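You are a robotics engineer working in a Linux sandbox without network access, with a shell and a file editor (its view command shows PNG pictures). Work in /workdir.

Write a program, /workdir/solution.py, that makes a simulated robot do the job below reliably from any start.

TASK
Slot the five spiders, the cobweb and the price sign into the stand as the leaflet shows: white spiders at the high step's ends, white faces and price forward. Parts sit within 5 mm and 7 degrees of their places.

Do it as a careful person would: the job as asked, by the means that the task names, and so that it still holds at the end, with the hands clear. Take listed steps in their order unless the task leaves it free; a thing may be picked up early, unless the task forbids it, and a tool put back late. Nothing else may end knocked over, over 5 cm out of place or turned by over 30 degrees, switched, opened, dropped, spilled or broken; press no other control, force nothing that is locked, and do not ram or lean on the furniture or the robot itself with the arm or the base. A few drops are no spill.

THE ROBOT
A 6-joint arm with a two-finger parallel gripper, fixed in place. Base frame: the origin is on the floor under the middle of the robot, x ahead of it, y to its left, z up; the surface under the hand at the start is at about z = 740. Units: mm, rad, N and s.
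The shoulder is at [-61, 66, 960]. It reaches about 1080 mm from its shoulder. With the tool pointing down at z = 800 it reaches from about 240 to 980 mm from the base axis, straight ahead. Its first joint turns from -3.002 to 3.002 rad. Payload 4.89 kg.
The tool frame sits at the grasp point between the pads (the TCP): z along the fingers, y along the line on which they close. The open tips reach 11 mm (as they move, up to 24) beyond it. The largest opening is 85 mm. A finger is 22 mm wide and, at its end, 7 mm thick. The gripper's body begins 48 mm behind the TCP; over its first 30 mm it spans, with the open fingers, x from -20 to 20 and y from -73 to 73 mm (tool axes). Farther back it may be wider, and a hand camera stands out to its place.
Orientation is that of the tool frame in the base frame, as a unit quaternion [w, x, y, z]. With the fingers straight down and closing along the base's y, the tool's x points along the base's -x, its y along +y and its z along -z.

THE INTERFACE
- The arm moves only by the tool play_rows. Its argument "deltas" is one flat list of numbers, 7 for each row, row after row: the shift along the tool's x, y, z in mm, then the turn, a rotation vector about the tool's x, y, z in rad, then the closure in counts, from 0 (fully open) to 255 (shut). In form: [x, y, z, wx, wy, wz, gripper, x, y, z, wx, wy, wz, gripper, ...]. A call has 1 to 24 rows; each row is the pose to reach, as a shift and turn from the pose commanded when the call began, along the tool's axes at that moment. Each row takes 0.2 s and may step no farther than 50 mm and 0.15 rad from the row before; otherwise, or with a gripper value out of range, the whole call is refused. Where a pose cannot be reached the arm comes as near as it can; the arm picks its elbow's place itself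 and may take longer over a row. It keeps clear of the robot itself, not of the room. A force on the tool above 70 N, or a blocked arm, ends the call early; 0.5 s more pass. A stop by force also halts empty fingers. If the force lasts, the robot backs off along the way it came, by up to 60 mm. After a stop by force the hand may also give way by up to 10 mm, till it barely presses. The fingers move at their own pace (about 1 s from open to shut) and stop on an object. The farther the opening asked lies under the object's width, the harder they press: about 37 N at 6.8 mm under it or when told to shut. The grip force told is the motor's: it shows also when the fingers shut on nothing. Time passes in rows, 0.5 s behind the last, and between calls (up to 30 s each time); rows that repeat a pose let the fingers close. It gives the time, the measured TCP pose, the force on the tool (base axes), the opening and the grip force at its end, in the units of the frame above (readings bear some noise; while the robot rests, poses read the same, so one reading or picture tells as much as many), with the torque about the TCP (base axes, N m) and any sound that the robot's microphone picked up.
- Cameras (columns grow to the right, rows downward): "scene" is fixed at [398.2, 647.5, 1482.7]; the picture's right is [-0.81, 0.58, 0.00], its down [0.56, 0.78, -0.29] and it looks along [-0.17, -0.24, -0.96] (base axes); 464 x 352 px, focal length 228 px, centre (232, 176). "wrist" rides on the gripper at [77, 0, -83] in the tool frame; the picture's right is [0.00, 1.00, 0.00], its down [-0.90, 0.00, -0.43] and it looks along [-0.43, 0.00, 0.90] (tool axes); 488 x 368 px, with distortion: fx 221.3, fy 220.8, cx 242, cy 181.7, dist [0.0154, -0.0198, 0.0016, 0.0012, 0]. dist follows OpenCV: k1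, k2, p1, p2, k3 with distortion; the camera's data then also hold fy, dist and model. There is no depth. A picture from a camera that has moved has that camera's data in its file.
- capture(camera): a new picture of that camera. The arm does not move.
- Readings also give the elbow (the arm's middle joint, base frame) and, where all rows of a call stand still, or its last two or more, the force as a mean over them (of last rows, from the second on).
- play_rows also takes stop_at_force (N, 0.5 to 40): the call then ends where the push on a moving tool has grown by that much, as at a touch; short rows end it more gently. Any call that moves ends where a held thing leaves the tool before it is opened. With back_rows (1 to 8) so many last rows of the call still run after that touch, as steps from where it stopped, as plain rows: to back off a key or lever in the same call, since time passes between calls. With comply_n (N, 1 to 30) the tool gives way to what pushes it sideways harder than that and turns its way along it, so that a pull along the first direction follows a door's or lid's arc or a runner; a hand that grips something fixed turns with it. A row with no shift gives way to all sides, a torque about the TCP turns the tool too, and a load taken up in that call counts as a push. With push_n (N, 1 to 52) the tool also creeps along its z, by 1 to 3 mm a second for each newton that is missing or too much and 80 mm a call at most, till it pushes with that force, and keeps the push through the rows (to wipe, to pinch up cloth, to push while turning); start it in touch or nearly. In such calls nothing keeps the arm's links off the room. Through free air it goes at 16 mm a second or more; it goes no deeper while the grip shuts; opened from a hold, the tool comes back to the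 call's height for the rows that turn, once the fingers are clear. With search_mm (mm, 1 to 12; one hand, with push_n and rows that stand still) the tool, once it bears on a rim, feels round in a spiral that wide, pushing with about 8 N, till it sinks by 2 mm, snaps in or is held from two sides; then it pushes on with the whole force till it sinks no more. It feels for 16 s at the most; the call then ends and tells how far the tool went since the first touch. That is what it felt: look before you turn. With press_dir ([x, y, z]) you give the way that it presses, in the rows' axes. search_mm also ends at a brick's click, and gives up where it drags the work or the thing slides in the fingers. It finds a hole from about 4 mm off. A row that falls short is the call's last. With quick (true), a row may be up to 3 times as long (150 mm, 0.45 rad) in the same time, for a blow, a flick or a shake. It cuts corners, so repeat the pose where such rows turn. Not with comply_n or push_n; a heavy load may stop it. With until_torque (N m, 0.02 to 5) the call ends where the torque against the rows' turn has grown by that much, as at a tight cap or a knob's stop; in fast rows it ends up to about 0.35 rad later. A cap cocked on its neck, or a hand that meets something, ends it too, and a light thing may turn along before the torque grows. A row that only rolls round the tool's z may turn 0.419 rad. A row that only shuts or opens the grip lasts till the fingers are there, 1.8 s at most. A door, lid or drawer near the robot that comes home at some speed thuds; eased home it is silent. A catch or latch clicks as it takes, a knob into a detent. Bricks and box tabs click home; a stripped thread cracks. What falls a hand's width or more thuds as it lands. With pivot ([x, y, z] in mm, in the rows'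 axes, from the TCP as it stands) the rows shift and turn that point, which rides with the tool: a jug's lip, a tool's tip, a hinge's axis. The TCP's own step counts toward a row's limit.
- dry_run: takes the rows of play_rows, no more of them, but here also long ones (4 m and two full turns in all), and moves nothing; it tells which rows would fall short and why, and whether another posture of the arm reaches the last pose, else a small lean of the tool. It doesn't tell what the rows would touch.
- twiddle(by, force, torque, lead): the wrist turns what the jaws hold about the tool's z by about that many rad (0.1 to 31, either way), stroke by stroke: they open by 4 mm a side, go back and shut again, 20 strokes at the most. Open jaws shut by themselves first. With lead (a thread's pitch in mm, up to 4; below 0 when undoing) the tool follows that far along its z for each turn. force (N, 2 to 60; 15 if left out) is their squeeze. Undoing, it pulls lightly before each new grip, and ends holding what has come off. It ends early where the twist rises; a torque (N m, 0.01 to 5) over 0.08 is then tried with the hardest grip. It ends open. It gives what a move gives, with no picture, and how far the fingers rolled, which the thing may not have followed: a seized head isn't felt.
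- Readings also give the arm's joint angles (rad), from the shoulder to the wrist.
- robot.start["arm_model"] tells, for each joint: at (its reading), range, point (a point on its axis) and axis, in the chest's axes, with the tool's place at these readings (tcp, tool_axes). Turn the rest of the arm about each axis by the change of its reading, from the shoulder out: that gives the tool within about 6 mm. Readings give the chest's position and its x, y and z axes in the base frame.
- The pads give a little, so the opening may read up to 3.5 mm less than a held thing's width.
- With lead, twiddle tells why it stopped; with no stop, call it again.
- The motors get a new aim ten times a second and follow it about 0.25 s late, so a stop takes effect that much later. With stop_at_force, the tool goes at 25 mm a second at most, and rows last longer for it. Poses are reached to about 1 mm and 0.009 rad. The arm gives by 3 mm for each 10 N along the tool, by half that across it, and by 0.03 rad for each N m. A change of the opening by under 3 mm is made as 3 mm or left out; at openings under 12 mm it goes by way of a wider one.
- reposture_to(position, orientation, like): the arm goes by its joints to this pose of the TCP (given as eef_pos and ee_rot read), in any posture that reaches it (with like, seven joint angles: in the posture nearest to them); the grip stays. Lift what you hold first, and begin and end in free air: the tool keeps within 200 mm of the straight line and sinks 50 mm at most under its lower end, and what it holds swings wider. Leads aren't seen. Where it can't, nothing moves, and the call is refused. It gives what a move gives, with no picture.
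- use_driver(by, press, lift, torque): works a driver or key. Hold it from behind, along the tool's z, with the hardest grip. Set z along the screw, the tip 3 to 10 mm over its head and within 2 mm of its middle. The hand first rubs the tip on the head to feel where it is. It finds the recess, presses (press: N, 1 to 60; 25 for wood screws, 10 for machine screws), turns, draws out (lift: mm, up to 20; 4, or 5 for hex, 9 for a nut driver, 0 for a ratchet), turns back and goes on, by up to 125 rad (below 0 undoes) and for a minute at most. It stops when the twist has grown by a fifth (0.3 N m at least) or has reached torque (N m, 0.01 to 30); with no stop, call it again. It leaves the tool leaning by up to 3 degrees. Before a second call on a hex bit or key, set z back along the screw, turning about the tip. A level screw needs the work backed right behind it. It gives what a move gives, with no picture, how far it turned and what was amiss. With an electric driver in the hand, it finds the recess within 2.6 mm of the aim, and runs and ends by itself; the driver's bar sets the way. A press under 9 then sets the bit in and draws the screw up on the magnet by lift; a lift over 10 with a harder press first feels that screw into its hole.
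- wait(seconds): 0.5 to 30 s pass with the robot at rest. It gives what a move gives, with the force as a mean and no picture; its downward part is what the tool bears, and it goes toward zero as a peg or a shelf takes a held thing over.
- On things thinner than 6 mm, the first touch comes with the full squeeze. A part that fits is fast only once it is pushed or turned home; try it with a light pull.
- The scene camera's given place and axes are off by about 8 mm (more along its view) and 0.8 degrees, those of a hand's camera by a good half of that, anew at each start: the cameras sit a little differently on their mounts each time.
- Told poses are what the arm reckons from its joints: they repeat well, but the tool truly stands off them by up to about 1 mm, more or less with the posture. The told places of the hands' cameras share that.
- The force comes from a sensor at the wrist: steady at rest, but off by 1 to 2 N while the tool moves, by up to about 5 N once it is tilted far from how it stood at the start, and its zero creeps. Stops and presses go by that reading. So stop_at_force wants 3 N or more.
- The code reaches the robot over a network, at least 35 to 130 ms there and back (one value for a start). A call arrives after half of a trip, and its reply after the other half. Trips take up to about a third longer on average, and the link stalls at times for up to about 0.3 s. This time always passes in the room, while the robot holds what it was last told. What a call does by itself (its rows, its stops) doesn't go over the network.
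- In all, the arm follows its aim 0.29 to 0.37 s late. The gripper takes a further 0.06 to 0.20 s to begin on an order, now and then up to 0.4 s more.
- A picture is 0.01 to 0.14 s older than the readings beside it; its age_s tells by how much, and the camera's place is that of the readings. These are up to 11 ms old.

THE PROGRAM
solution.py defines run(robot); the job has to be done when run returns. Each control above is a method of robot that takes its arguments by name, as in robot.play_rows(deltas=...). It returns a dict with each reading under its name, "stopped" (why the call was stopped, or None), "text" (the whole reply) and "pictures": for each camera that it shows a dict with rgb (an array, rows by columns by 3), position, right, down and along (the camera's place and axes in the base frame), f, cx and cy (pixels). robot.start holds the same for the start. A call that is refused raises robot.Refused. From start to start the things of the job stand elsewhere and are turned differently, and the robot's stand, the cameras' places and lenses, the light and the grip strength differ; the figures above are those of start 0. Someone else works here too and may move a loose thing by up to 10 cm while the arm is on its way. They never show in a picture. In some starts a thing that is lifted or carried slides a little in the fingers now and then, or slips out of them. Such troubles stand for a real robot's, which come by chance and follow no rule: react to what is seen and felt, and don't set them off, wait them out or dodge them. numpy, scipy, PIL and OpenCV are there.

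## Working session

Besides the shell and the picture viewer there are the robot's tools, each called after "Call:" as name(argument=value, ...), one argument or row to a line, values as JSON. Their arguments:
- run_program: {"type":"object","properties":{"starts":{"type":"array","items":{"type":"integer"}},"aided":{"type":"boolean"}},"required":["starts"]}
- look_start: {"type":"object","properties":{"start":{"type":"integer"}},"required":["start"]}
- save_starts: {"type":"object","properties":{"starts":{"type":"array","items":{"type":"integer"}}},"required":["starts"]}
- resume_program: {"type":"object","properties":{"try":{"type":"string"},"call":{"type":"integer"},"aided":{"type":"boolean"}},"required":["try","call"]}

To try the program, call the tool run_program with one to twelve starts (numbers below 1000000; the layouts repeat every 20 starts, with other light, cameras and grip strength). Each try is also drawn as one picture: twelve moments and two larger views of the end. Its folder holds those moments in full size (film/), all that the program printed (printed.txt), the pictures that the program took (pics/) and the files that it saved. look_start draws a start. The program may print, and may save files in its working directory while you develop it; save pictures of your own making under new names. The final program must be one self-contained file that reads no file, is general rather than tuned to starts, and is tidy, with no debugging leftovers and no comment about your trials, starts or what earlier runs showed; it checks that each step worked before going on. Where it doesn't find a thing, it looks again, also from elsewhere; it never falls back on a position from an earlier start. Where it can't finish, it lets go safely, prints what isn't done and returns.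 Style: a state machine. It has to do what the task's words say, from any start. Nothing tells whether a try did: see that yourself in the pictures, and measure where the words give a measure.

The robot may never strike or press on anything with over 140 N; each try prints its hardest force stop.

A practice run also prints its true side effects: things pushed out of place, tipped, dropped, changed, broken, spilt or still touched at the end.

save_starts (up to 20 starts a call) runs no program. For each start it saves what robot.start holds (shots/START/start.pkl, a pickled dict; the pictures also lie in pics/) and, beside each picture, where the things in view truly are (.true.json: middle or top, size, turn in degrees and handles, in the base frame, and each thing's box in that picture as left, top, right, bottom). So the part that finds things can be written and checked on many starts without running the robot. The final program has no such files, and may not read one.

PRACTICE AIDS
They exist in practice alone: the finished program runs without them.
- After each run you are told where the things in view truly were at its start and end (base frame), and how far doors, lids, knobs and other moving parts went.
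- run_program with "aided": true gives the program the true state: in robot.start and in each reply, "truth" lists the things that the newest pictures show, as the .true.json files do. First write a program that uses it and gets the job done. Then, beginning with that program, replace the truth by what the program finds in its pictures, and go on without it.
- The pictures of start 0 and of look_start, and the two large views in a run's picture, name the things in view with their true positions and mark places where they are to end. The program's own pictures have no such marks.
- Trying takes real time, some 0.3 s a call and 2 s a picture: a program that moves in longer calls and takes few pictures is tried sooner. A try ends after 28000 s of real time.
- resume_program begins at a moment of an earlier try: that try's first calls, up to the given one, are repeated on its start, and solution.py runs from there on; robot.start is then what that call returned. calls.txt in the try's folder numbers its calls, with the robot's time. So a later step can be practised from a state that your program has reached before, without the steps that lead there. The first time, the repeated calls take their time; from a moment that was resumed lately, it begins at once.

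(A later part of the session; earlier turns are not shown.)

```bash
cd /workdir/dev; cat a_base.py b_arm.py c_shapes.py
```

```text
"""Slots five spiders, a cobweb and a price sign into a stepped stand, in the leaflet's order.

Lengths are in mm, angles in rad, poses are 4x4 matrices in the base frame. The stand and the
cut-outs share one convention: x to the right seen from the front, y to the back, z up.
"""
from contextlib import suppress
from functools import lru_cache
from itertools import chain, islice, product
from operator import itemgetter

import cv2
import numpy as np
from scipy.ndimage import grey_closing, map_coordinates, maximum_filter1d, uniform_filter, uniform_filter1d
from scipy.optimize import least_squares, minimize
from scipy.spatial.transform import Rotation
from scipy.stats import siegelslopes

# ---------------------------------------------------------------- geometry

X, Y, Z = np.eye(3)
inv = np.linalg.inv
rad = np.radians
RANK = itemgetter(0)


def shift(x=0.0, y=0.0, z=0.0):
    pose = np.eye(4)
    pose[:3, 3] = x, y, z
    return pose


def turn(vector):
    pose = np.eye(4)
    pose[:3, :3] = cv2.Rodrigues(np.array(vector, float))[0]
    return pose


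def upright(x, y, z, yaw):
    return shift(x, y, z) @ turn(Z * yaw)


def apply(pose, points):
    return np.asarray(points, float) @ pose[:3, :3].T + pose[:3, 3]


def yaw_of(pose):
    return np.arctan2(-pose[0, 1], pose[1, 1])


def wrap(angle):
    return (angle + np.pi) % (2 * np.pi) - np.pi


def attitude(yaw, tilt=0.0, lean=0.0):
    """The tool pointing down, then tilted in the plane of its pads and leant across it."""
    return turn(Z * yaw) @ turn(X * lean) @ turn(Y * (np.pi - tilt))


def angles_of(pose):
    yaw, lean = yaw_of(pose), np.arcsin(pose[2, 1])
    along = attitude(yaw, 0, lean)[:3, :3].T @ pose[:3, 2]
    return np.array([yaw, np.arctan2(-along[0], along[2]), lean])


# ---------------------------------------------------------------- the arm

TABLE = 740.0
TIPS = 24.0                         # shut finger tips beyond the TCP
SHOULDER = np.array([60.0, 0.0, 960.0])     # on the first joint's axis
ARM_FOLDED, ARM_LENGTH = 165.0, 805.0
WRIST_BACK, WRIST_ASIDE, WRIST_AHEAD = 242.0, 134.0, 100.0
CAMERA = shift(77, 0, -83) @ turn(Y * -0.4446) @ turn(Z * np.pi / 2)
OPEN, AJAR, FREE, LOOSE, SHUT = 0, 180, 215, 238, 255
HAND = np.array([                   # boxes round the hand in the tool frame: middle, half size
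    [0, 0, 5, 11, 20, 19], [0, 0, -30, 20, 55, 18], [0, 0, -65, 20, 70, 20],
    [0, 0, -114, 40, 45, 36], [70, 0, -85, 38, 18, 25], [0, 0, -225, 55, 55, 80]], float)
SLIM_HAND = np.vstack([[[0, 0, TIPS - (near + far) / 2, 11 if far < 50 else 20, half, (far - near) / 2]
                        for near, far, half in ((0, 18, 12), (18, 38, 19), (38, 49, 34), (49, 62, 46), (62, 76, 57))],
                       [0, 0, -70, 20, 67, 18], HAND[3:]])
WIDE_HAND = np.vstack([[0, 0, -8, 11, 48, 10], [0, 0, -35, 15, 70, 17], [0, 0, -65, 20, 73, 20], HAND[3:]])


class Trouble(Exception):
    """A step could not be done. The text says why."""


class Dropped(Trouble):
    """The fingers lost what they held."""


def jaws_for(opening):
    return round(SHUT - 3 * opening)


def tips_at(opening):
    """How far the finger tips reach beyond the TCP at an opening."""
    return np.sqrt(57.5 ** 2 - (opening / 2 - 5.7) ** 2) - 33


def polar(position):
    x, y = position[:2] - SHOULDER[:2]
    return np.hypot(x, y), np.arctan2(y, x)


def heading(pose):
    """The first joint's angle at a tool pose."""
    radius, bearing = polar(apply(pose, -Z * WRIST_BACK))
    return bearing - np.arcsin(min(1.0, WRIST_ASIDE / radius))


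def wrist_roll(pose):
    """The last joint's angle at a tool pose. It cannot pass through half a turn."""
    across = turn(Z * heading(pose))[:3, 1]
    return np.arctan2(across @ pose[:3, 0], across @ pose[:3, 1])


def stretch(pose):
    """From the shoulder to the fourth joint at a tool pose: how far out, and how far up."""
    outward, across = turn(Z * heading(pose))[:3, :2].T
    ahead = np.cross(pose[:3, 2], across)
    joint = apply(pose, -Z * WRIST_BACK) - WRIST_AHEAD * ahead / np.linalg.norm(ahead) - SHOULDER
    return joint @ outward, joint[2]


def wrist_joints(pose):
    """The middles of the wrist's three joints at a tool pose."""
    outward, across = turn(Z * heading(pose))[:3, :2].T
    fourth = SHOULDER + np.dot(stretch(pose), [outward, Z])
    return np.array([fourth, fourth + across * WRIST_ASIDE, apply(pose, -Z * WRIST_BACK)])


def within_reach(pose):
    """The pose, drawn toward the base as far as the stretched arm needs it."""
    out, up = stretch(pose)
    return shift(*turn(Z * heading(pose))[:3, 0] * min(0, np.sqrt(ARM_LENGTH ** 2 - up ** 2) - out)) @ pose


def leeway(pose):
    """Roughly how far the tool can go from a pose before a joint is at its end."""
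    span = np.hypot(*stretch(pose))
    return min(span - ARM_FOLDED, ARM_LENGTH + 8 - span, 100 * (2.97 - abs(wrist_roll(pose))))


def line(start, goal, step, bow=0.0, hump=0.0):
    """Poses from start to goal, turning the way round that the wrist allows.

    The way is straight, or bowed away from the base and humped upward by so much.
    """
    first, last = (np.r_[pose[:3, 3], angles_of(pose)] for pose in (start, goal))
    for values, pose in ((first, start), (last, goal)):
        values[3] = heading(pose) + wrap(values[3] - heading(pose))
    change = last - first
    length = np.linalg.norm(change[:3]) + 3 * (abs(bow) + hump)
    count = int(max(length / step, np.abs(change[3:]).sum() / 0.12)) + 1
    detour = apply(turn(Z * polar(first + change / 2)[1]), [bow, 0, hump])
    poses = []
    for share in np.arange(1, count + 1) / count:
        values = first + change * share
        poses.append(shift(*values[:3] + detour * np.sin(np.pi * share)) @ attitude(*values[3:]))
    return poses


def clearance(pose, boxes, points):
    """How near boxes that ride with the tool come to any of the points."""
    beyond = np.abs(apply(inv(pose), points)[:, None] - boxes[:, :3]) - boxes[:, 3:]
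    return np.linalg.norm(np.maximum(beyond, 0), axis=2).min()


def lowest(pose, boxes):
    """How far down boxes that ride with the tool reach."""
    return (apply(pose, boxes[:, :3])[:, 2] - boxes[:, 3:] @ np.abs(pose[2, :3])).min()


def looking(eye, target, yaw):
    """The tool pose that puts the hand camera at eye, facing target."""
    along = (target - eye) / np.linalg.norm(target - eye)
    right = turn(Z * yaw)[:3, 1]
    right = right - along * (right @ along)
    right /= np.linalg.norm(right)
    camera = shift(*eye)
    camera[:3, :3] = np.column_stack([right, np.cross(along, right), along])
    return camera @ inv(CAMERA)


class Arm:
    def __init__(self, robot):
        self.robot = robot
        self.reading = robot.start
        self.jaws, self.shut = OPEN, False

    @property
    def pose(self):
        w, x, y, z = self.reading["ee_rot"]
        return shift(*self.reading["eef_pos"]) @ turn(Rotation.from_quat([x, y, z, w]).as_rotvec())

    @property
    def force(self):
        return np.array(self.reading["wrist_force"])

    @property
    def holding(self):
        return self.jaws == SHUT and self.reading["finger_gap"] > 1.2

    def rows(self, poses):
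        back, rows, before = inv(self.pose), [], np.zeros(3)
        for pose in poses:
            step = back @ pose
            vector = Rotation.from_matrix(step[:3, :3]).as_rotvec()
            if np.linalg.norm(vector - before) > np.pi:     # past half a turn: go on the same way round
                vector *= 1 - 2 * np.pi / np.linalg.norm(vector)
            rows += [*step[:3, 3], *vector, self.jaws]
            before = vector
        return [float(value) for value in rows]

    def can_follow(self, path):
        sparse = [path[i] for i in np.unique(np.linspace(0, len(path) - 1, 24).astype(int))]
        try:
            reply = self.robot.dry_run(deltas=self.rows(sparse))
            if reply.get("would fall short"): trace('  dry', reply['text'].replace('\n', ' | ')[17:120], sparse[-1][:3, 3].round())  #D
            return not reply.get("would fall short")
        except self.robot.Refused:
            trace('  dry refused')  #D
            return False

    def follow(self, path, stop_at=None):
        """Goes through these poses. Tells whether a touch of stop_at newtons ended it early."""
        options = {"stop_at_force": stop_at} if stop_at else {}
        held = self.holding and self.shut
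        self.shut = self.jaws == SHUT
        for part in np.array_split(path, -(-len(path) // 24)):
            try:
                self.reading = self.robot.play_rows(deltas=self.rows(part), **options)
            except self.robot.Refused as refusal:
                raise Trouble(f"a move was refused: {refusal}")
            stopped = self.reading["stopped"]
            if (held and not self.holding) or "left the tool" in (stopped or ""):
                raise Dropped("it slipped out of the fingers")
            if stopped and stop_at and "as was asked" in stopped:
                return True
            if stopped or "out of reach" in self.reading["text"]:
                trace('  !!', self.reading['text'].replace('\n', ' | '))  #D
                raise Trouble(stopped or "the arm fell short")
        return False

    def move(self, goal, step=40.0, stop_at=None):
        return self.follow(line(self.pose, goal, step), stop_at)

    def rise(self, height, step=40.0):
        self.move(shift(z=height) @ self.pose, step)

    def set_jaws(self, jaws):
        self.jaws = jaws
        self.follow([self.pose])

    def load(self):
        """The upward force on the tool at rest, and the torque about the vertical."""
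        self.follow([self.pose] * 3)
        return np.array([self.force[2], self.reading["torque"][2]])

    def picture(self):
        self.follow([self.pose])
        return self.robot.capture(camera="wrist")["pictures"]["wrist"]


# ---------------------------------------------------------------- the things

STEPS = ((-70.0, -10.0, 19.0), (-10.0, 70.0, 64.0))     # front edge, back edge, height
HALF_LENGTH = 205.0
SLOTS = np.array([[0, 53.7, 64], [0, 13.7, 64], [-137.6, 13.7, 64], [137.6, 13.7, 64],
                  [-105, -42.2, 19], [105, -42.2, 19], [0, -42.2, 19]])
MARKS = SLOTS + [[-0.3, -0.1, 0], [0, 0, 0], [0.5, 0.1, 0], [0.4, 0.1, 0],      # where the slots look darkest
                 [-0.3, 0, 0], [0, 0.1, 0], [-0.1, -0.1, 0]]
SLOT_LENGTHS = np.array([37.0] * 6 + [24.5])
SLOT_DEPTH = 9.8
RAIL_DEPTH = 8.0
RAIL_FLOOR = 13.0       # how high above the table a cut-out stands on its board


class Shape:
    """A flat cut-out, drawn from the right half of its outline and of its holes.

    stroke is how wide its solid parts mostly are. But for its tab it looks the same when turned
    about the height hub by a whole turn over sides. waist is a width and its height, where it
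    can be pinched by its edges, with the tool at any of the tilts (in degrees).
    """

    GRAIN = 4           # cells per mm
    LEFT, BOTTOM = -80, -10

    def __init__(self, half_outline, holes, stroke, hub, sides, waist, tilts):
        self.stroke, self.hub, self.waist, self.tilts = stroke, hub, waist, tilts
        self.alike = [shift(z=hub) @ turn(Y * 2 * np.pi * side / sides) @ shift(z=-hub) for side in range(sides)]
        half = np.reshape(half_outline, (-1, 2)).astype(float)
        self.outline = np.vstack([half, half[::-1] * [-1, 1]])
        self.height, self.crown = half[:, 1].max(), half[-1, 1]
        self.mask = np.zeros((190 * self.GRAIN, 160 * self.GRAIN + 1), np.uint8)
        self.fill(self.outline, 1)
        for hole in holes:
            for side in (1, -1):
                self.fill(np.reshape(hole, (-1, 2)) * [side, 1], 0)

    def fill(self, polygon, value):
        corners = np.round((polygon - [self.LEFT, self.BOTTOM]) * self.GRAIN).astype(np.int32)
        cv2.fillPoly(self.mask, [corners], value)

    @lru_cache(maxsize=None)
    def template(self, across, up, blur, bottom=12):
        """Points on and round the face, from bottom up, and how much of the face each shows."""
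        cover = cv2.GaussianBlur(np.float32(self.mask), (0, 0), blur * self.GRAIN / 2,
                                 sigmaY=blur * self.GRAIN)
        away = cv2.distanceTransform(1 - self.mask, cv2.DIST_L2, 3) / self.GRAIN
        x, z = np.meshgrid(np.arange(-(75 // across) * across, 76, across), np.arange(bottom, 175, up))
        cells = np.int32((z - self.BOTTOM) * self.GRAIN), np.int32((x - self.LEFT) * self.GRAIN)
        near = away[cells] < 8
        return np.stack([x, 0 * x - 1.5, z], -1)[near], cover[cells][near]

    @lru_cache(maxsize=None)
    def rim(self, spacing):
        """Evenly spaced points along the outline."""
        loop = np.vstack([self.outline, self.outline[:1]])
        way = np.r_[0, np.cumsum(np.linalg.norm(np.diff(loop, axis=0), axis=1))]
        stops = np.arange(0, way[-1], spacing)
        return np.column_stack([np.interp(stops, way, loop[:, 0]), 0 * stops, np.interp(stops, way, loop[:, 1])])


def web_holes():
    """The cobweb's openings: four rings of them between eight spokes."""
    holes = []
    for angle in np.arange(-2, 3) * np.pi / 4:
        out, side = np.array([np.cos(angle), np.sin(angle)]), np.array([-np.sin(angle), np.cos(angle)])
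        for inner, outer in ((4, 15), (18, 31), (34, 47), (50, 63.5)):
            holes.append([[0, 98.5] + out * r + side * sign * (r * np.tan(np.pi / 8) - 1.6)
                          for r, sign in ((inner, 1), (outer, 1), (outer, -1), (inner, -1))])
    return holes


SPIDER = Shape(
    [17.7, 0, 17.7, 9.5, 22, 9.5, 30, 26, 33, 29, 37, 30.7, 42, 31, 48, 29.5, 53, 26, 57, 21.5,
     60, 20.3, 62.5, 22, 63, 25, 61, 29, 55, 35, 48, 38.5, 42, 39.5, 33, 38, 33, 46, 38, 49,
     45, 50, 52, 48.5, 57, 44.5, 60, 42, 63, 43, 64, 46, 62, 50.5, 56, 56, 47, 58.5, 39, 58,
     31, 55, 30, 63, 38, 68.5, 45, 70, 51, 68.5, 56, 65, 59, 64.3, 61.5, 66.5, 61.5, 70, 57, 75,
     51, 78, 45, 78.7, 36, 76.5, 26, 69.3, 20, 75.5, 23, 82, 28, 87, 34, 89, 39, 87.7, 42, 87.7,
     45, 90, 45, 93, 41, 96.5, 34, 98, 27, 96, 20, 90, 15, 83, 12.5, 78.5, 6, 79.5, 0, 80],
    [[2, 55, 5, 63, 13, 66, 20, 63, 24, 55, 21, 48, 15, 44, 13.5, 50, 9, 52.5, 4, 49],
     [0, 21.5, 9, 23, 16, 28, 19.5, 36.5, 0, 34]],
    stroke=30, hub=50, sides=1, waist=(66, 42.8), tilts=(45, 37, 53, 30, 60, -60, 120, -120, -135))
COBWEB = Shape([17.7, 0, 17.7, 9.8, 20, 10, 12, 19, 27.5, 32, 66.5, 71, 66.5, 126, 27.5, 165],
               web_holes(), stroke=8, hub=98.5, sides=8, waist=(40, 4),
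               tilts=(60, -60, 72, -72, 90, -90, 105, -105, 120, -120, -135))
SIGN = Shape([11.5, 0, 11.5, 9, 23, 9, 27.2, 10.8, 29, 15, 29, 51, 27.2, 55.2, 23, 57], [],
             stroke=60, hub=33, sides=2, waist=(58, 35),
             tilts=(45, 37, 53, 30, 60, -60, 72, -72, 90, -90, 120, -120, -135))
SHAPES = {"cobweb": COBWEB, "brown spider": SPIDER, "white spider": SPIDER, "price sign": SIGN}
```

```bash
cd /workdir/dev; cat d_view.py; cat dbg.py e_drop.py st.sh rs.sh
```

```text
# ---------------------------------------------------------------- pictures


def ramp(value, low, high):
    return np.clip((value - low) / (high - low), 0, 1).astype(np.float32)


class View:
    """One picture with its camera. mount is how the camera sits off its told place."""

    def __init__(self, picture, mount=np.eye(4)):
        axes = np.column_stack([picture[key] for key in ("right", "down", "along")])
        self.told = shift(*picture["position"]) @ turn(Rotation.from_matrix(axes).as_rotvec())
        self.mount = mount
        self.focal = np.array([picture["f"], picture.get("fy", picture["f"])])
        self.centre = np.array([picture["cx"], picture["cy"]])
        self.dist = np.array(picture.get("dist", np.zeros(5)), float)
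        rgb = picture["rgb"].astype(np.float32) + 8
        chroma = np.log(rgb / rgb[..., 1:2])
        grey = (np.abs(chroma).max(2) < 0.2) & (rgb[..., 1] > 60) & (rgb.max(2) < 255)
        self.rgb = rgb / np.exp(np.median(chroma[grey], 0)) if grey.any() else rgb
        soft = cv2.GaussianBlur(self.rgb, (0, 0), 0.7)
        self.light = soft[..., 1]
        self.red, self.blue = np.log(soft[..., 0] / self.light), np.log(soft[..., 2] / self.light)
        self.purple = ramp(np.minimum(2 * self.red, self.blue), 0.15, 0.35)
        self.marks = self.slot_marks()

    @property
    def pose(self):
        return self.told @ self.mount

    def project(self, points):
        local = apply(inv(self.pose), points)
        flat = np.clip(local[..., :2] / np.maximum(local[..., 2:], 1.0), -2, 2)
        x, y = flat[..., 0], flat[..., 1]
        r = x * x + y * y
        k1, k2, p1, p2, k3 = self.dist
        gain = 1 + r * (k1 + r * (k2 + r * k3))
        bent = np.stack([x * gain + 2 * p1 * x * y + p2 * (r + 2 * x * x),
                         y * gain + 2 * p2 * x * y + p1 * (r + 2 * y * y)], -1)
        return bent * self.focal + self.centre

    def rays(self, pixels):
        flat = ((np.reshape(pixels, (-1, 1, 2)) - self.centre) / self.focal).astype(float)
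        flat = cv2.undistortPoints(flat, np.eye(3), self.dist).reshape(-1, 2)
        return np.column_stack([flat, np.ones(len(flat))]) @ self.pose[:3, :3].T

    def on_level(self, pixels, height):
        eye, rays = self.pose[:3, 3], self.rays(pixels)
        return eye + rays * ((height - eye[2]) / rays[:, 2:])

    def sample(self, layer, points):
        """A layer's values where these points show; 0 outside the picture."""
        u, v = np.moveaxis(self.project(points), -1, 0)
        return map_coordinates(layer, [v, u], order=1)

    def slot_marks(self):
        """Pixels and darkness of each dark mark that lies within purple."""
        blue = self.rgb[..., 2]
        dark = 1 - blue / cv2.morphologyEx(blue, cv2.MORPH_CLOSE, np.ones((13, 13)))
        count, labels, stats, _ = cv2.connectedComponentsWithStats(np.uint8(dark > 0.3))
        marks = []
        for label in range(1, count):
            left, top, width, height, area = stats[label]
            box = np.s_[top - 4:top + height + 4, left - 4:left + width + 4]
            if not 10 <= area <= 900 or labels[box].shape != (height + 8, width + 8):
                continue
            mark = np.uint8(labels[box] == label)
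            near, far = (cv2.dilate(mark, np.ones((size, size))) > 0 for size in (3, 7))
            if (self.purple[box][far & ~near] > 0.35).mean() > 0.95:
                v, u = np.nonzero(near)
                marks.append((np.column_stack([u + left - 4, v + top - 4]),
                              np.maximum(dark[box][near] - 0.08, 0)))
        return marks

    def measure_mark(self, mark, height):
        """Middle, direction and length of a mark on a level."""
        pixels, darkness = mark
        points = self.on_level(pixels, height)
        weights = darkness * apply(inv(self.pose), points)[:, 2] ** 3
        middle = np.average(points, 0, weights)
        spread, axes = np.linalg.eigh(np.cov(points[:, :2].T, aweights=weights, ddof=0))
        length = np.sqrt(12 * (spread[1] - spread[0]) + 9)
        return middle, np.arctan2(axes[1, 1], axes[0, 1]), length


# ---------------------------------------------------------------- finding the stand


def step_points(inset, spacing):
    """Points on the steps' tops."""
    return np.array([[x, y, z] for front, back, z in STEPS
                     for x in np.linspace(inset - HALF_LENGTH, HALF_LENGTH - inset, spacing)
                     for y in np.linspace(front + inset, back - inset, 5)])


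def stand_agreement(view, stand):
    """Purple on the steps' tops counts for a pose, anything grey there against it."""
    grey = ramp(view.light, 60, 90) * ramp(np.abs(view.blue), 0.25, 0.15)
    return view.sample(view.purple - 2 * grey, apply(stand, step_points(4, 30))).mean()


def match_slots(view, stand, reach):
    """Slot number and pixel of each slot that shows within reach of where it should."""
    places, matches = apply(stand, MARKS), []
    for mark in view.marks:
        slot = np.linalg.norm(view.project(places) - mark[0].mean(0), axis=1).argmin()
        middle, direction, length = view.measure_mark(mark, places[slot, 2])
        if (np.linalg.norm(middle - places[slot]) < reach and abs(length - SLOT_LENGTHS[slot]) < 3
                and abs(np.sin(direction - yaw_of(stand))) < 0.15):
            matches.append((slot, view.project(middle)))
    return matches


def guess_stand(view, table):
    """Tries each mark as each slot, and gives the pose that explains the picture best."""
    best, best_score = None, 0.25
    for mark in view.marks:
        for slot, length in zip(SLOTS, SLOT_LENGTHS):
            middle, direction, seen = view.measure_mark(mark, table + slot[2])
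            for yaw in (direction, direction + np.pi) if abs(seen - length) < 4 else ():
                stand = upright(*middle, yaw) @ shift(*-slot)
                score = stand_agreement(view, stand)
                if score > 0.2:
                    score += 0.1 * (len(match_slots(view, stand, 10)) - 1)
                if score > best_score:
                    best, best_score = stand, score
    return best


def edge_turn(view, stand):
    """How far the steps' long outer edges are turned against a pose; None if too little shows."""
    xs, ys = np.meshgrid(np.arange(-190, 191, 5.0), np.arange(-8, 8.1, 0.5), indexing="ij")
    slopes = []
    for edge, outward, height in ((STEPS[0][0], -1, STEPS[0][2]), (STEPS[1][1], 1, STEPS[1][2])):
        points = apply(stand, np.stack([xs, edge + outward * ys, 0 * xs + height], -1))
        purple, light = view.sample(view.purple, points), view.sample(view.light, points)
        good = (purple[:, :4].min(1) > 0.9) & (purple[:, -4:].max(1) < 0.1) & (light[:, -1] > 0)
        if good.sum() > 20:
            slopes.append(siegelslopes(outward * purple[good].sum(1) / 2, xs[good, 0])[0])
    return np.mean(slopes) if slopes else None


def fit_stand(view, stand, slot):
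    """Corrects a pose by the slots that show, to fit best at this one. None if none shows."""
    matches = match_slots(view, stand, 6)
    if not matches:
        return None
    slots = MARKS[[number for number, _ in matches]]
    seen = np.array([view.on_level(pixel, stand[2, 3] + SLOTS[number, 2])[0] for number, pixel in matches])
    if np.ptp(slots[:, 0]) > 90:
        twist = np.polyfit(slots[:, 0], (apply(inv(stand), seen) - slots)[:, 1], 1)[0]
    else:
        twist = edge_turn(view, stand) or 0.0
    stand = stand @ turn(Z * twist)
    weights = 1 / (40 + np.linalg.norm(slots - SLOTS[slot], axis=1))
    return shift(*np.average(seen - apply(stand, slots), 0, weights)) @ stand


def spot_stand(view):
    """Roughly where the largest purple patch of a picture lies; None if there is none."""
    count, labels, stats, _ = cv2.connectedComponentsWithStats(
        cv2.morphologyEx(np.uint8(view.purple > 0.5), cv2.MORPH_CLOSE, np.ones((7, 7))))
    if count < 2:
        return None
    v, u = np.nonzero(labels == 1 + stats[1:, 4].argmax())
    points = view.on_level(np.column_stack([u, v]), TABLE + 45)
    middle, size, _ = cv2.minAreaRect(np.float32(points[:, :2]))
    return np.r_[middle, TABLE] if 150 < max(size) < 550 else None


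def calibrate(views, stand):
    """Fits the camera's mount and the stand's pose to slots seen from many sides.

    Gives both, or None if the pictures do not agree.
    """
    values = np.r_[np.zeros(6), stand[:3, 3], yaw_of(stand)]

    def unpack(values):
        for view in views:
            view.mount = shift(*values[:3]) @ turn(values[3:6])
        return views[0].mount, upright(*values[6:])

    def errors(values):
        places = apply(unpack(values)[1], MARKS)
        misses = [view.project(places[slot]) - pixel for view, slot, pixel in seen]
        return np.r_[np.ravel(misses), values[:3] / 30, values[3:6] * 10, (values[8] - TABLE) / 30]

    for reach in (20, 5, 2):
        stand = unpack(values)[1]
        seen = [(view, *match) for view in views for match in match_slots(view, stand, reach)]
        values = least_squares(errors, values, loss="soft_l1", f_scale=0.3, x_scale="jac").x
    trace('cal', len(views), len(seen), np.std(errors(values)).round(2), values.tolist())  #D
    agreed = len({id(view) for view, _, _ in seen}) == len(views) > 3 and len(seen) > 2.4 * len(views)
    return unpack(values) if agreed else None




import pickle
_log = []
_n = [0]
def trace(*a):
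    if not _log: _log.append(open('log.txt', 'w'))
    np.set_printoptions(suppress=True, precision=2, linewidth=200, legacy='1.25')
    _log[0].write(' '.join(str(x) for x in a) + '\n'); _log[0].flush()
def six(r): return np.r_[r[:3, 3], np.degrees(Rotation.from_matrix(r[:3, :3]).as_rotvec())]
_T = {}
def picture(self):
    self.follow([self.pose])
    r = self.robot.capture(camera="wrist"); _T['pic'] = r['pictures']['wrist']; _T['truth'] = r.get('truth')
    return _T['pic']
Arm.picture = picture
def keep(job, view):
    _n[0] += 1
    d = dict(pic=_T['pic'], truth=_T['truth'], mount=job.mount, stand=job.stand, tool=job.arm.pose, grip=job.grip, slot=job.slot, placed=dict(job.placed), kind=job.part and job.part.kind, part=job.part and job.part.pose, holding=job.arm.holding, loose=[(p.kind, p.pose) for p in job.loose])
    pickle.dump(d, open('v%03d.pkl' % _n[0], 'wb')); trace('  [v%03d]' % _n[0])
_KIND = {'brown display spider': 'brown spider', 'white display spider': 'white spider', 'cobweb cutout': 'cobweb', 'price sign': 'price sign'}
def truth(job, kind, pose, fresh=False):
    c = [t for t in _T.get('truth') or [] if _KIND.get(t['name']) == kind]
    if not c: return ''
    mid = pose @ shift(z=SHAPES[kind].height / 2 + 0.5)
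    t = min(c, key=lambda t: np.linalg.norm(t['centre'] - mid[:3, 3]))
    return 'T %s yaw %.1f tilt %s h %s' % (apply(inv(mid), t['centre']).round(1), np.degrees(wrap(rad(t['yaw']) - yaw_of(pose))), t['tilt'], t['foot_top_z'][1] - t['foot_top_z'][0])


import base64
def snap(job, state):
    d = {k: v for k, v in job.__dict__.items() if k not in ('robot', 'arm')}
    def plain(v):
        if isinstance(v, Part): return ('PART', id(v), dict((k, x) for k, x in v.__dict__.items() if k != 'shape'))
        if isinstance(v, list): return [plain(x) for x in v]
        return v
    d = {k: plain(v) for k, v in d.items()}
    pickle.dump((d, state.__name__, job.arm.jaws), open('s%03d.pkl' % _calls[0], 'wb'))
    trace('>', state.__name__, job.slot, 't', job.arm.reading['clock'], 'call', _calls[0])
_calls = [0]
class _Counting:
    def __init__(self, robot): self.r = robot
    def __getattr__(self, name):
        v = getattr(self.r, name)
        if name in ('play_rows', 'dry_run', 'capture', 'wait', 'reposture_to'):
            def f(**k):
                _calls[0] += 1
                return v(**k)
            return f
        return v
_RESUME = None
def run(robot):
    job = Job(_Counting(robot))
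    if _RESUME:
        _calls[0] = _RESUME[0]
        d, name, job.arm.jaws = pickle.loads(base64.b64decode(_RESUME[1]))
        made = {}
        def live(v):
            if isinstance(v, tuple) and len(v) == 3 and isinstance(v[0], str) and v[0] == 'PART':
                if v[1] not in made:
                    made[v[1]] = Part(v[2]['kind'], v[2]['pose']); made[v[1]].__dict__.update(v[2])
                return made[v[1]]
            if isinstance(v, list): return [live(x) for x in v]
            return v
        job.arm.shut = job.arm.jaws == SHUT
        job.__dict__.update({k: live(v) for k, v in d.items()})
        job.arm.reading = robot.wait(seconds=0.5) if 'eef_pos' not in robot.start else robot.start
        _T['state'] = getattr(job, name); job.run()
    else:
        job.run()

_carry = Job.carry
_INJECT = dict(slots=(0, 1, 2, 3, 4, 5, 6), seed=0, far=0.35)
def carry(self):
    done = self.__dict__.setdefault('injected', [])
    if self.slot in _INJECT['slots'] and self.slot not in done:
        done.append(self.slot)
        rng = np.random.default_rng(int(self.part.pose[0, 3]) % 1000 * 10 + self.slot + 100000 * _INJECT['seed'])
        path = self.route(self.rest() @ shift(z=100) @ self.grip)
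        up = sum(np.linalg.norm((p - path[0])[:2, 3]) < 1 for p in path)
        n = int(rng.uniform(up + 1, len(path) - 4)) if rng.random() < _INJECT['far'] else int(rng.uniform(4, up + 2))
        self.arm.follow(path[:n])
        self.arm.move(shift(*rng.normal(0, 2.5, 2)) @ self.arm.pose @ turn(rng.normal(0, 0.03, 3)))
        self.arm.set_jaws(200); self.arm.follow([self.arm.pose] * 3)
        raise Dropped('injected')
    return _carry(self)
Job.carry = carry
_back = Job.back_off
def back_off(self):
    if self.fallen is not None and not self.arm.holding:
        trace('SKIP'); return None
    return _back(self)
Job.back_off = back_off
Job.todo = lambda self: [(k, s) for k, s in LEAFLET if s not in self.placed and s not in self.__dict__.get('skipped', []) and s <= _INJECT.get('last', 6)]
cd /workdir; for d in runs/$1_start*; do echo == $d; grep -h 'DROP\|FELL\|SKIP\|TROUBLE\|return_to_rest\|GRASP\|!!' $d/log.txt | uniq | cut -c1-${W:-200} | head -${N:-12}; echo -n 'early: '; grep 'feel early' $d/log.txt | awk '{printf "%.0f ", $3}' | cut -c1-120; echo -n ' pull: ';  grep '  pull' $d/log.txt | awk '{printf "%.1f ", $2}';  echo picks $(grep -c '> carry' $d/log.txt) pecks $(grep -c peck $d/log.txt) placed $(grep -c released $d/log.txt) checks $(grep -c seated $d/log.txt) noroute $(grep -c 'no route' $d/log.txt); done
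# short recovery log
cd /workdir/runs; for d in "$@"; do echo "=== $d"; grep 'DROP\|FELL\|SKIP\|TROUBLE\|pinched\|in hand\|!!\|GRASP\|TOP\|propped\|seated\|peck'"$X" $d/log.txt | sed 's/array//g; s/np.float64//g; s/  */ /g; s/from \[.*//; s/moved.*//; s/^ peck.*/p/; s/^ seated \([0-9]\) \([0-9.]*\).*/ seated \1 \2/; s/^ pinched \([0-9.]*\).*/ pinched \1/; s/^ FELL \([0-9.]*\) .*\]))/ FELL \1/; s/^ in hand \(.*\) \[.*\] T\(.*\) h .*/ hand \1\2/;s/| ee_rot.*joint angles/ j/; s/| elbow[^|]*|//; s/| joints allow.*//' | cut -c1-${W:-200} | tr '\n' ';' | sed 's/DROP/\nDROP/g; s/p;/p/g'; echo; done
```

```bash
cd /workdir/dev; cat e_parts.py
```

```text
# ---------------------------------------------------------------- finding the cut-outs

LIKE_ENOUGH = {"cobweb": 0.45, "brown spider": 0.55, "white spider": 0.55, "price sign": 0.7}
SURE = {"cobweb": 0.42, "brown spider": 0.6, "white spider": 0.6, "price sign": 0.8}
FOUND = {"cobweb": 0.48, "brown spider": 0.58, "white spider": 0.58, "price sign": 0.65}    # after a fall


def face_layer(view, kind):
    """The picture as one number that is high on this kind's face."""
    red, _, blue = np.moveaxis(view.rgb, -1, 0)
    return blue if kind == "white spider" else red - blue


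def likeness(values, cover):
    values, cover = values - values.mean(), cover - cover.mean()
    return values @ cover / (np.linalg.norm(cover) * np.sqrt(values @ values + 9 * len(values)))


def face_value(view, layer, kind, pose):
    """A layer's usual value on the face of a cut-out at pose."""
    points, cover = SHAPES[kind].template(2, 2, 1.5)
    return np.median(view.sample(layer, apply(pose, points[cover > 0.85 * cover.max()])))


def telling_layer(view, kind, pose):
    """The mix of a picture's colours that best tells the face at pose from what is round it."""
    tints = view.red / 0.12, view.blue / 0.15, np.log(view.light) / 0.7
    unlike = sum((tint - face_value(view, tint, kind, pose)) ** 2 for tint in tints)
    layers = np.array([100 / (1 + unlike), *np.moveaxis(view.rgb, -1, 0)], np.float32)
    points, cover = SHAPES[kind].template(2, 2, 1.5)
    values = np.array([view.sample(layer, apply(pose, points)) for layer in layers])
    spread = np.cov(values, cover)
    mix = np.linalg.solve(spread[:4, :4] + 20 * np.eye(4), spread[:4, 4])
    return np.tensordot(mix / (np.linalg.norm(mix) + 1e-9), layers, 1)


def face_tints(views, kind, pose):
    """How red and how blue the face at pose is, in the picture that faces it best."""
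    view = min(views, key=lambda view: apply(inv(pose), view.pose[:3, 3])[1])
    return (face_value(view, layer, kind, pose) for layer in (view.red, view.blue))


def right_colour(views, kind, pose):
    red, blue = face_tints(views, kind, pose)
    return {"cobweb": blue < -0.08 and red < 0.45, "white spider": abs(blue) < 0.3 and red < 0.15,
            "brown spider": blue < -0.3 and 0.15 < red < 0.6, "price sign": blue < -0.5 and red < 0.3}[kind]


def agreement(sights, kind, pose, blur):
    """How well a cut-out at pose fits these sights, each a view and a layer of its picture."""
    points, cover = SHAPES[kind].template(2, 2, blur, 12 if pose[2, 2] > 0.97 else -6)     # rails hide the tab
    points = apply(pose, points)
    eyes = np.array([view.pose[:3, 3] for view, _ in sights]) - points.mean(0)
    facing = np.maximum(-eyes @ pose[:3, 1] / np.linalg.norm(eyes, axis=1), 0.2)
    return np.average([likeness(view.sample(layer, points), cover) for view, layer in sights], weights=facing)


def fit_part(sights, kind, pose, free, level=0.0):
    """Shifts and turns a cut-out, about these of its six axes at a level, till it fits the sights."""
    scale, pivot = np.array([1, 1, 1, 0.015, 0.015, 0.015]), shift(z=level)
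    for blur in (3.0, 1.5):
        soft = [(view, cv2.GaussianBlur(layer, (0, 0), blur / 3)) for view, layer in sights]

        def moved(values):
            six = np.zeros(6)
            six[list(free)] = values
            return pose @ pivot @ shift(*six[:3]) @ turn((six * scale)[3:]) @ inv(pivot)

        def cost(values):
            return 2e-4 * values @ values - agreement(soft, kind, moved(values), blur)

        simplex = np.vstack([np.zeros(len(free)), np.eye(len(free)) * blur / 2])
        best = minimize(cost, simplex[0], method="Nelder-Mead",
                        options={"initial_simplex": simplex, "xatol": 0.03, "fatol": 1e-3})
        pose = moved(best.x)
    return pose, -best.fun


def refit_part(views, kind, pose, free, level=0.0):
    """Fits a cut-out that is already near pose by the colour that its face has there."""
    for _ in range(2):
        pose, score = fit_part([(view, telling_layer(view, kind, pose)) for view in views], kind, pose, free, level)
    return pose, score


def rail_yaw(view, pose):
    """Which way the empty rails run, round a cut-out that stands alone on its board."""
    x, y = np.meshgrid(np.arange(-34, 35, 2.0), np.arange(-40, 140, 0.4))
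    grid, layer = np.stack([x, y, 0 * x + RAIL_DEPTH], -1), np.log(view.rgb[..., 2])
    yaws = yaw_of(pose) + rad(np.arange(-4, 4, 0.1))
    edges = [np.diff(view.sample(layer, apply(upright(*pose[:3, 3], yaw), grid)), axis=0) for yaw in yaws]
    sharpness = (np.clip(edges, -0.15, 0.15).mean(2) ** 2).sum(1)
    return yaws[uniform_filter1d(sharpness, 5).argmax()]


def scan_parts(view, kind, middle, reach, lean=0.0, roll=0.0, cell=2.5):
    """Slides a cut-out on its edge, leant back and rolled aside by so much, over a square round middle.

    Gives the best poses.
    """
    points, cover = SHAPES[kind].template(5, 5 if kind == "cobweb" else 7, 3.0)
    leant = turn(X * -lean) @ turn(Y * roll)
    leant[2, 3] = -apply(leant, SHAPES[kind].outline[:, [0, 0, 1]] * [1, 0, 1])[:, 2].min()
    points = apply(leant, points)
    points[:, 2] = points[:, 2].round()
    cover = (cover - cover.mean()) / np.linalg.norm(cover - cover.mean())
    count, border = 2 * int(reach / cell), int(np.hypot(*points.T[:2]).max() / cell) + 2
    line = (np.arange(count + 2 * border) - count / 2 - border) * cell
    ground = np.stack([*np.meshgrid(line, line, indexing="ij"), np.zeros((len(line),) * 2)], -1) + middle
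    layer = cv2.GaussianBlur(face_layer(view, kind), (0, 0), 0.8)
    levels = {z: view.sample(layer, ground + Z * z) for z in set(points[:, 2])}
    squares = {z: level * level for z, level in levels.items()}
    ground = ground[border:-border, border:-border]
    to_eye = view.pose[:3, 3] - ground
    best, best_yaw = np.zeros((2, count, count))
    for yaw in rad(np.arange(0, 360, 4)):
        facing = -to_eye @ (turn(Z * yaw) @ leant)[:3, 1] > (0.15 + 0.6 * lean) * to_eye[..., 2]
        if facing.mean() < 0.05:
            continue
        total, square, match = np.zeros((3, count, count), np.float32)
        steps = np.round(apply(turn(Z * yaw), points)[:, :2] / cell).astype(int) + border
        for (i, j), z, weight in zip(steps, points[:, 2], cover):
            window = np.s_[i:i + count, j:j + count]
            total += levels[z][window]
            square += squares[z][window]
            match += weight * levels[z][window]
        score = facing * match / np.sqrt(np.abs(square - total ** 2 / len(cover)) + 25 * len(cover))
        best_yaw[score > best] = yaw
        best = np.maximum(best, score)
    peaks = np.argwhere((best == cv2.dilate(best, np.ones((11, 11)))) & (best > 0.25))
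    peaks = sorted(map(tuple, peaks), key=lambda peak: -best[peak])[:8]
    return [upright(*ground[peak], best_yaw[peak]) @ leant for peak in peaks]


def find_parts(view, middle, reach, kinds):
    """The standing cut-outs that a picture shows round middle: score, kind and pose of each."""
    found = []
    for kind in kinds:
        for guess in scan_parts(view, kind, middle, reach):
            pose, score = fit_part([(view, face_layer(view, kind))], kind, guess, (0, 1, 5))
            if score > LIKE_ENOUGH[kind] and right_colour([view], kind, pose):
                found.append((score, kind, pose))
    return found


def lying(toward, tilt, spin):
    """A cut-out laid on its back, spun round, and tilted about a level axis."""
    return turn(turn(Z * toward)[:3, 0] * tilt) @ turn(Z * spin) @ turn(X * -np.pi / 2)


def scan_fallen(view, layer, shape, middle, reach, cell=3.0):
    """Slides a cut-out, turned and tilted every way, over a square round middle.

    Gives the best poses of its middle, with the face that shows as its front.
    """
    line = np.arange(-reach - 90, reach + 90, cell)
    x, y = np.meshgrid(line, line)
    image = view.sample(layer, np.stack([x, y, 0 * x], -1) + middle)
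    image += 6 * (-1) ** np.indices(image.shape).sum(0)     # keeps plain ground from matching
    mask = cv2.GaussianBlur(np.float32(shape.mask), (0, 0), 1.5 * shape.GRAIN)
    centre = np.array([-shape.LEFT, shape.height / 2 - shape.BOTTOM]) * shape.GRAIN
    ray = (middle - view.pose[:3, 3]) / (middle - view.pose[:3, 3])[2]
    found = []
    spins = rad(np.arange(0, 360 / len(shape.alike), 12))
    for tilt, count, base in ((0, 1, 0), (0, 1, 20), (0, 1, 64), (12, 6, 5), (27, 8, 5), (45, 10, 10), (62, 12, 10)):
        above = view.pose[2, 3] - middle[2]
        scale = above / (above - base - np.sin(rad(tilt)) * shape.height / 2) / cell
        for toward, spin in product(np.arange(count) * 2 * np.pi / count, spins):
            lie = lying(toward, rad(tilt), spin)
            flat = (lie[:2, [0, 2]] - np.outer(ray[:2], lie[2, [0, 2]])) * scale
            half = np.int32(np.abs((shape.outline - [0, shape.height / 2]) @ flat.T).max(0) + 3)
            warp = np.column_stack([flat / shape.GRAIN, half - flat @ centre / shape.GRAIN])
            scores = cv2.matchTemplate(image, cv2.warpAffine(mask, warp, 2 * half + 1), cv2.TM_CCOEFF_NORMED)
            _, score, _, corner = cv2.minMaxLoc(scores)
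            if abs(np.linalg.det(flat / scale)) > 0.4:
                found.append((score, shift(*middle + np.r_[line[corner + half], 0]) @ lie))
    poses = []
    for _, pose in sorted(found, key=RANK, reverse=True)[:150]:
        if all(np.abs(pose - other)[:3].dot([1, 1, 1, 0.03]).max() > 0.9 for other in poses):
            poses.append(pose)
    return poses[:12]


def strokes(views, shape):
    """Sights that show only what is no wider than a cut-out's strokes: by tint, then by brightness."""
    brush = np.ones((shape.stroke + 1,) * 2)
    for face in ("brown spider", "white spider"):
        layers = [cv2.morphologyEx(face_layer(view, face), cv2.MORPH_TOPHAT, brush) for view in views]
        yield [(view, cv2.GaussianBlur(layer, (0, 0), 1.0)) for view, layer in zip(views, layers)]


def lying_guesses(views, kind, middle, reach):
    """Score, sights and pose of each way that a cut-out may lie round middle."""
    shape = SHAPES[kind]
    for sights in strokes(views, shape):
        for view, layer in sights:
            for pose in scan_fallen(view, layer, shape, middle, reach):
                ray = (pose - view.pose)[:3, 3] / (pose - view.pose)[2, 3]
                poses = [shift(*ray * height) @ pose @ shift(z=-shape.height / 2) for height in range(0, 115, 6)]
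                scores = [agreement(sights, kind, pose, 3.0) for pose in poses]
                yield max(scores), sights, poses[np.argmax(scores)]


def leaning_guesses(views, kind, middle, reach):
    """Score, sights and pose of each way that a cut-out may lean steeply round middle."""
    sights = [(view, cv2.GaussianBlur(face_layer(view, kind), (0, 0), 1.0)) for view in views]
    ways = [*product(range(8, 57, 4), [0]), *product((0, 16), (-45, -30, -15, 15, 30, 45))]
    for view, (lean, roll) in product(views, rad(ways)):
        for pose in scan_parts(view, kind, middle + Z * RAIL_FLOOR, reach / 2, lean, roll)[:3]:
            yield agreement(sights, kind, pose, 3.0), sights, pose


def crossings(layer):
    """The two pixels of a picture where the most bright lines cross."""
    arms = []
    for angle in rad(np.arange(0, 360, 5)):
        brush = np.zeros((41, 41), np.float32)
        u, v = np.int32(np.round(20 + np.outer([np.cos(angle), np.sin(angle)], np.arange(4, 20, 0.5))))
        np.add.at(brush, (v, u), 1 / len(u))
        arms.append(cv2.filter2D(layer, -1, brush))
    lines = np.minimum(arms[:36], arms[36:])
    ridges = lines - (np.roll(lines, 3, 0) + np.roll(lines, -3, 0)) / 2
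    ridges *= lines == maximum_filter1d(lines, 5, axis=0, mode="wrap")
    score = np.sort(ridges, axis=0)[-4:-1].sum(0)
    v, u = np.nonzero(score == cv2.dilate(score, np.ones((25, 25))))
    return np.column_stack([u, v])[np.argsort(-score[v, u])[:2]]


def web_guesses(views, table):
    """Score, sights and pose of each way that the cobweb may lie or lean, wherever its hub shows."""
    points, cover = COBWEB.template(5, 5, 2.5)
    inner = np.linalg.norm(points - Z * COBWEB.hub, axis=1) < 56
    points, cover = points[inner] - Z * COBWEB.hub, cover[inner] - cover[inner].mean()
    lies = [lying(toward, tilt, spin) for tilt, spin in rad([*product(range(0, 91, 10), np.arange(0, 45, 7.5))])
            for toward in np.linspace(0, 2 * np.pi, int(36 * np.sin(tilt)) + 1, endpoint=False)]
    turned = np.array([apply(lie, points) for lie in lies])
    for view, layer in chain(*strokes(views, COBWEB)):
        for pixel in crossings(layer):
            hubs = np.vstack([view.on_level(pixel, table + height) for height in range(2, 120, 14)])
            values = np.array([view.sample(layer, turned + hub) for hub in hubs])
            scores = values @ cover / np.linalg.norm(cover) / np.sqrt(len(cover) * (values.var(-1) + 9))
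            hub, lie = np.unravel_index(scores.argmax(), scores.shape)
            yield scores.max(), [(view, layer)], shift(*hubs[hub]) @ lies[lie] @ shift(z=-COBWEB.hub)


def refit_fallen(views, kind, pose):
    """Fits a fallen cut-out that is already near pose, whichever way its tab points."""
    sights = [(view, telling_layer(view, kind, pose)) for view in views]
    pose = max((pose @ alike for alike in SHAPES[kind].alike), key=lambda pose: agreement(sights, kind, pose, 3.0))
    return refit_part(views, kind, pose, range(6), SHAPES[kind].hub)


def find_fallen(views, kind, middle, reach, others):
    """Score and pose of a cut-out lying or leaning round middle, other than those at known poses."""
    shape, best = SHAPES[kind], (0.0, None)

    def possible(pose):
        red, blue = face_tints(views, kind, pose)
        apart = all(np.linalg.norm(apply(pose - other, Z * shape.hub)) > 15 for other in others)
        return apart and red < 0.55 and blue < 0.2      # neither orange cloth nor the stand

    scans = [scan(views, kind, middle, reach) for scan in (lying_guesses, leaning_guesses)]
    for guesses in [web_guesses(views, middle[2])] if shape is COBWEB else scans:
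        ranked = sorted(guesses, key=RANK, reverse=True)
        for _, sights, pose in islice((guess for guess in ranked if possible(guess[2])), 8):
            pose, _ = fit_part(sights, kind, pose, range(6), shape.hub)
            pose, score = refit_fallen([view for view, _ in sights], kind, pose)
            trace('    cand', round(_, 2), round(score, 2), apply(pose, Z * shape.hub), np.degrees(np.arccos(-pose[2, 1])).round())  #D
            if score > best[0] and possible(pose):
                best = score, pose
            if best[0] > 0.8:
                return best
    return best


def measure_held(view, shape, pose, reach):
    """How far a held cut-out, seen edge-on over purple, lies off a pose, along its x.

    It shows as a dark band, and the band's end tells. None if no clear end is within reach.
    """
    eye = apply(inv(pose), view.pose[:3, 3])
    side = -np.sign((pose[:3, 0] @ view.pose[:3, 1]))       # the picture's top is at this side

    def bearings(points):
        return np.arctan2(side * (points[:, 0] - eye[0]), eye[2] - points[:, 2])

    rim = shape.rim(0.25)
    end = rim[bearings(rim).argmax()]
    distance = np.hypot(*(end - eye)[::2])
    angles = bearings(rim).max() + np.arange(-reach, reach, 0.2) / distance
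    ys = np.arange(-10, 10.1, 0.2)
    fan = np.column_stack([eye[0] + side * distance * np.sin(angles), 0 * angles,
                           eye[2] - distance * np.cos(angles)])
    points = apply(pose, fan[:, None] + ys[:, None] * Y)
    blue, purple = view.sample(view.rgb[..., 2], points), view.sample(view.purple, points)
    dark = np.clip(1 - blue / np.maximum(grey_closing(blue, (1, 45), mode="nearest"), 1), 0, 1)
    column = len(ys) // 2
    along = dark[:, column - 4:column + 5].mean(1)
    last = np.cumsum(along - 0.3).argmax()
    if not 30 <= last < len(along) - 20:
        return None
    core = blue[last - 15:last + 15, column - 4:column + 5].mean(1)
    inside, outside = core[:5].mean(), core[-5:].mean()
    if inside > 0.6 * outside or purple[last + 14, column] < 0.5:
        return None
    angle = np.interp(last - 15.5 + ((outside - core) / (outside - inside)).sum(), range(len(angles)), angles)
    return side * (side * (eye[0] - rim[:, 0]) + np.tan(angle) * (eye[2] - rim[:, 2])).min()
```

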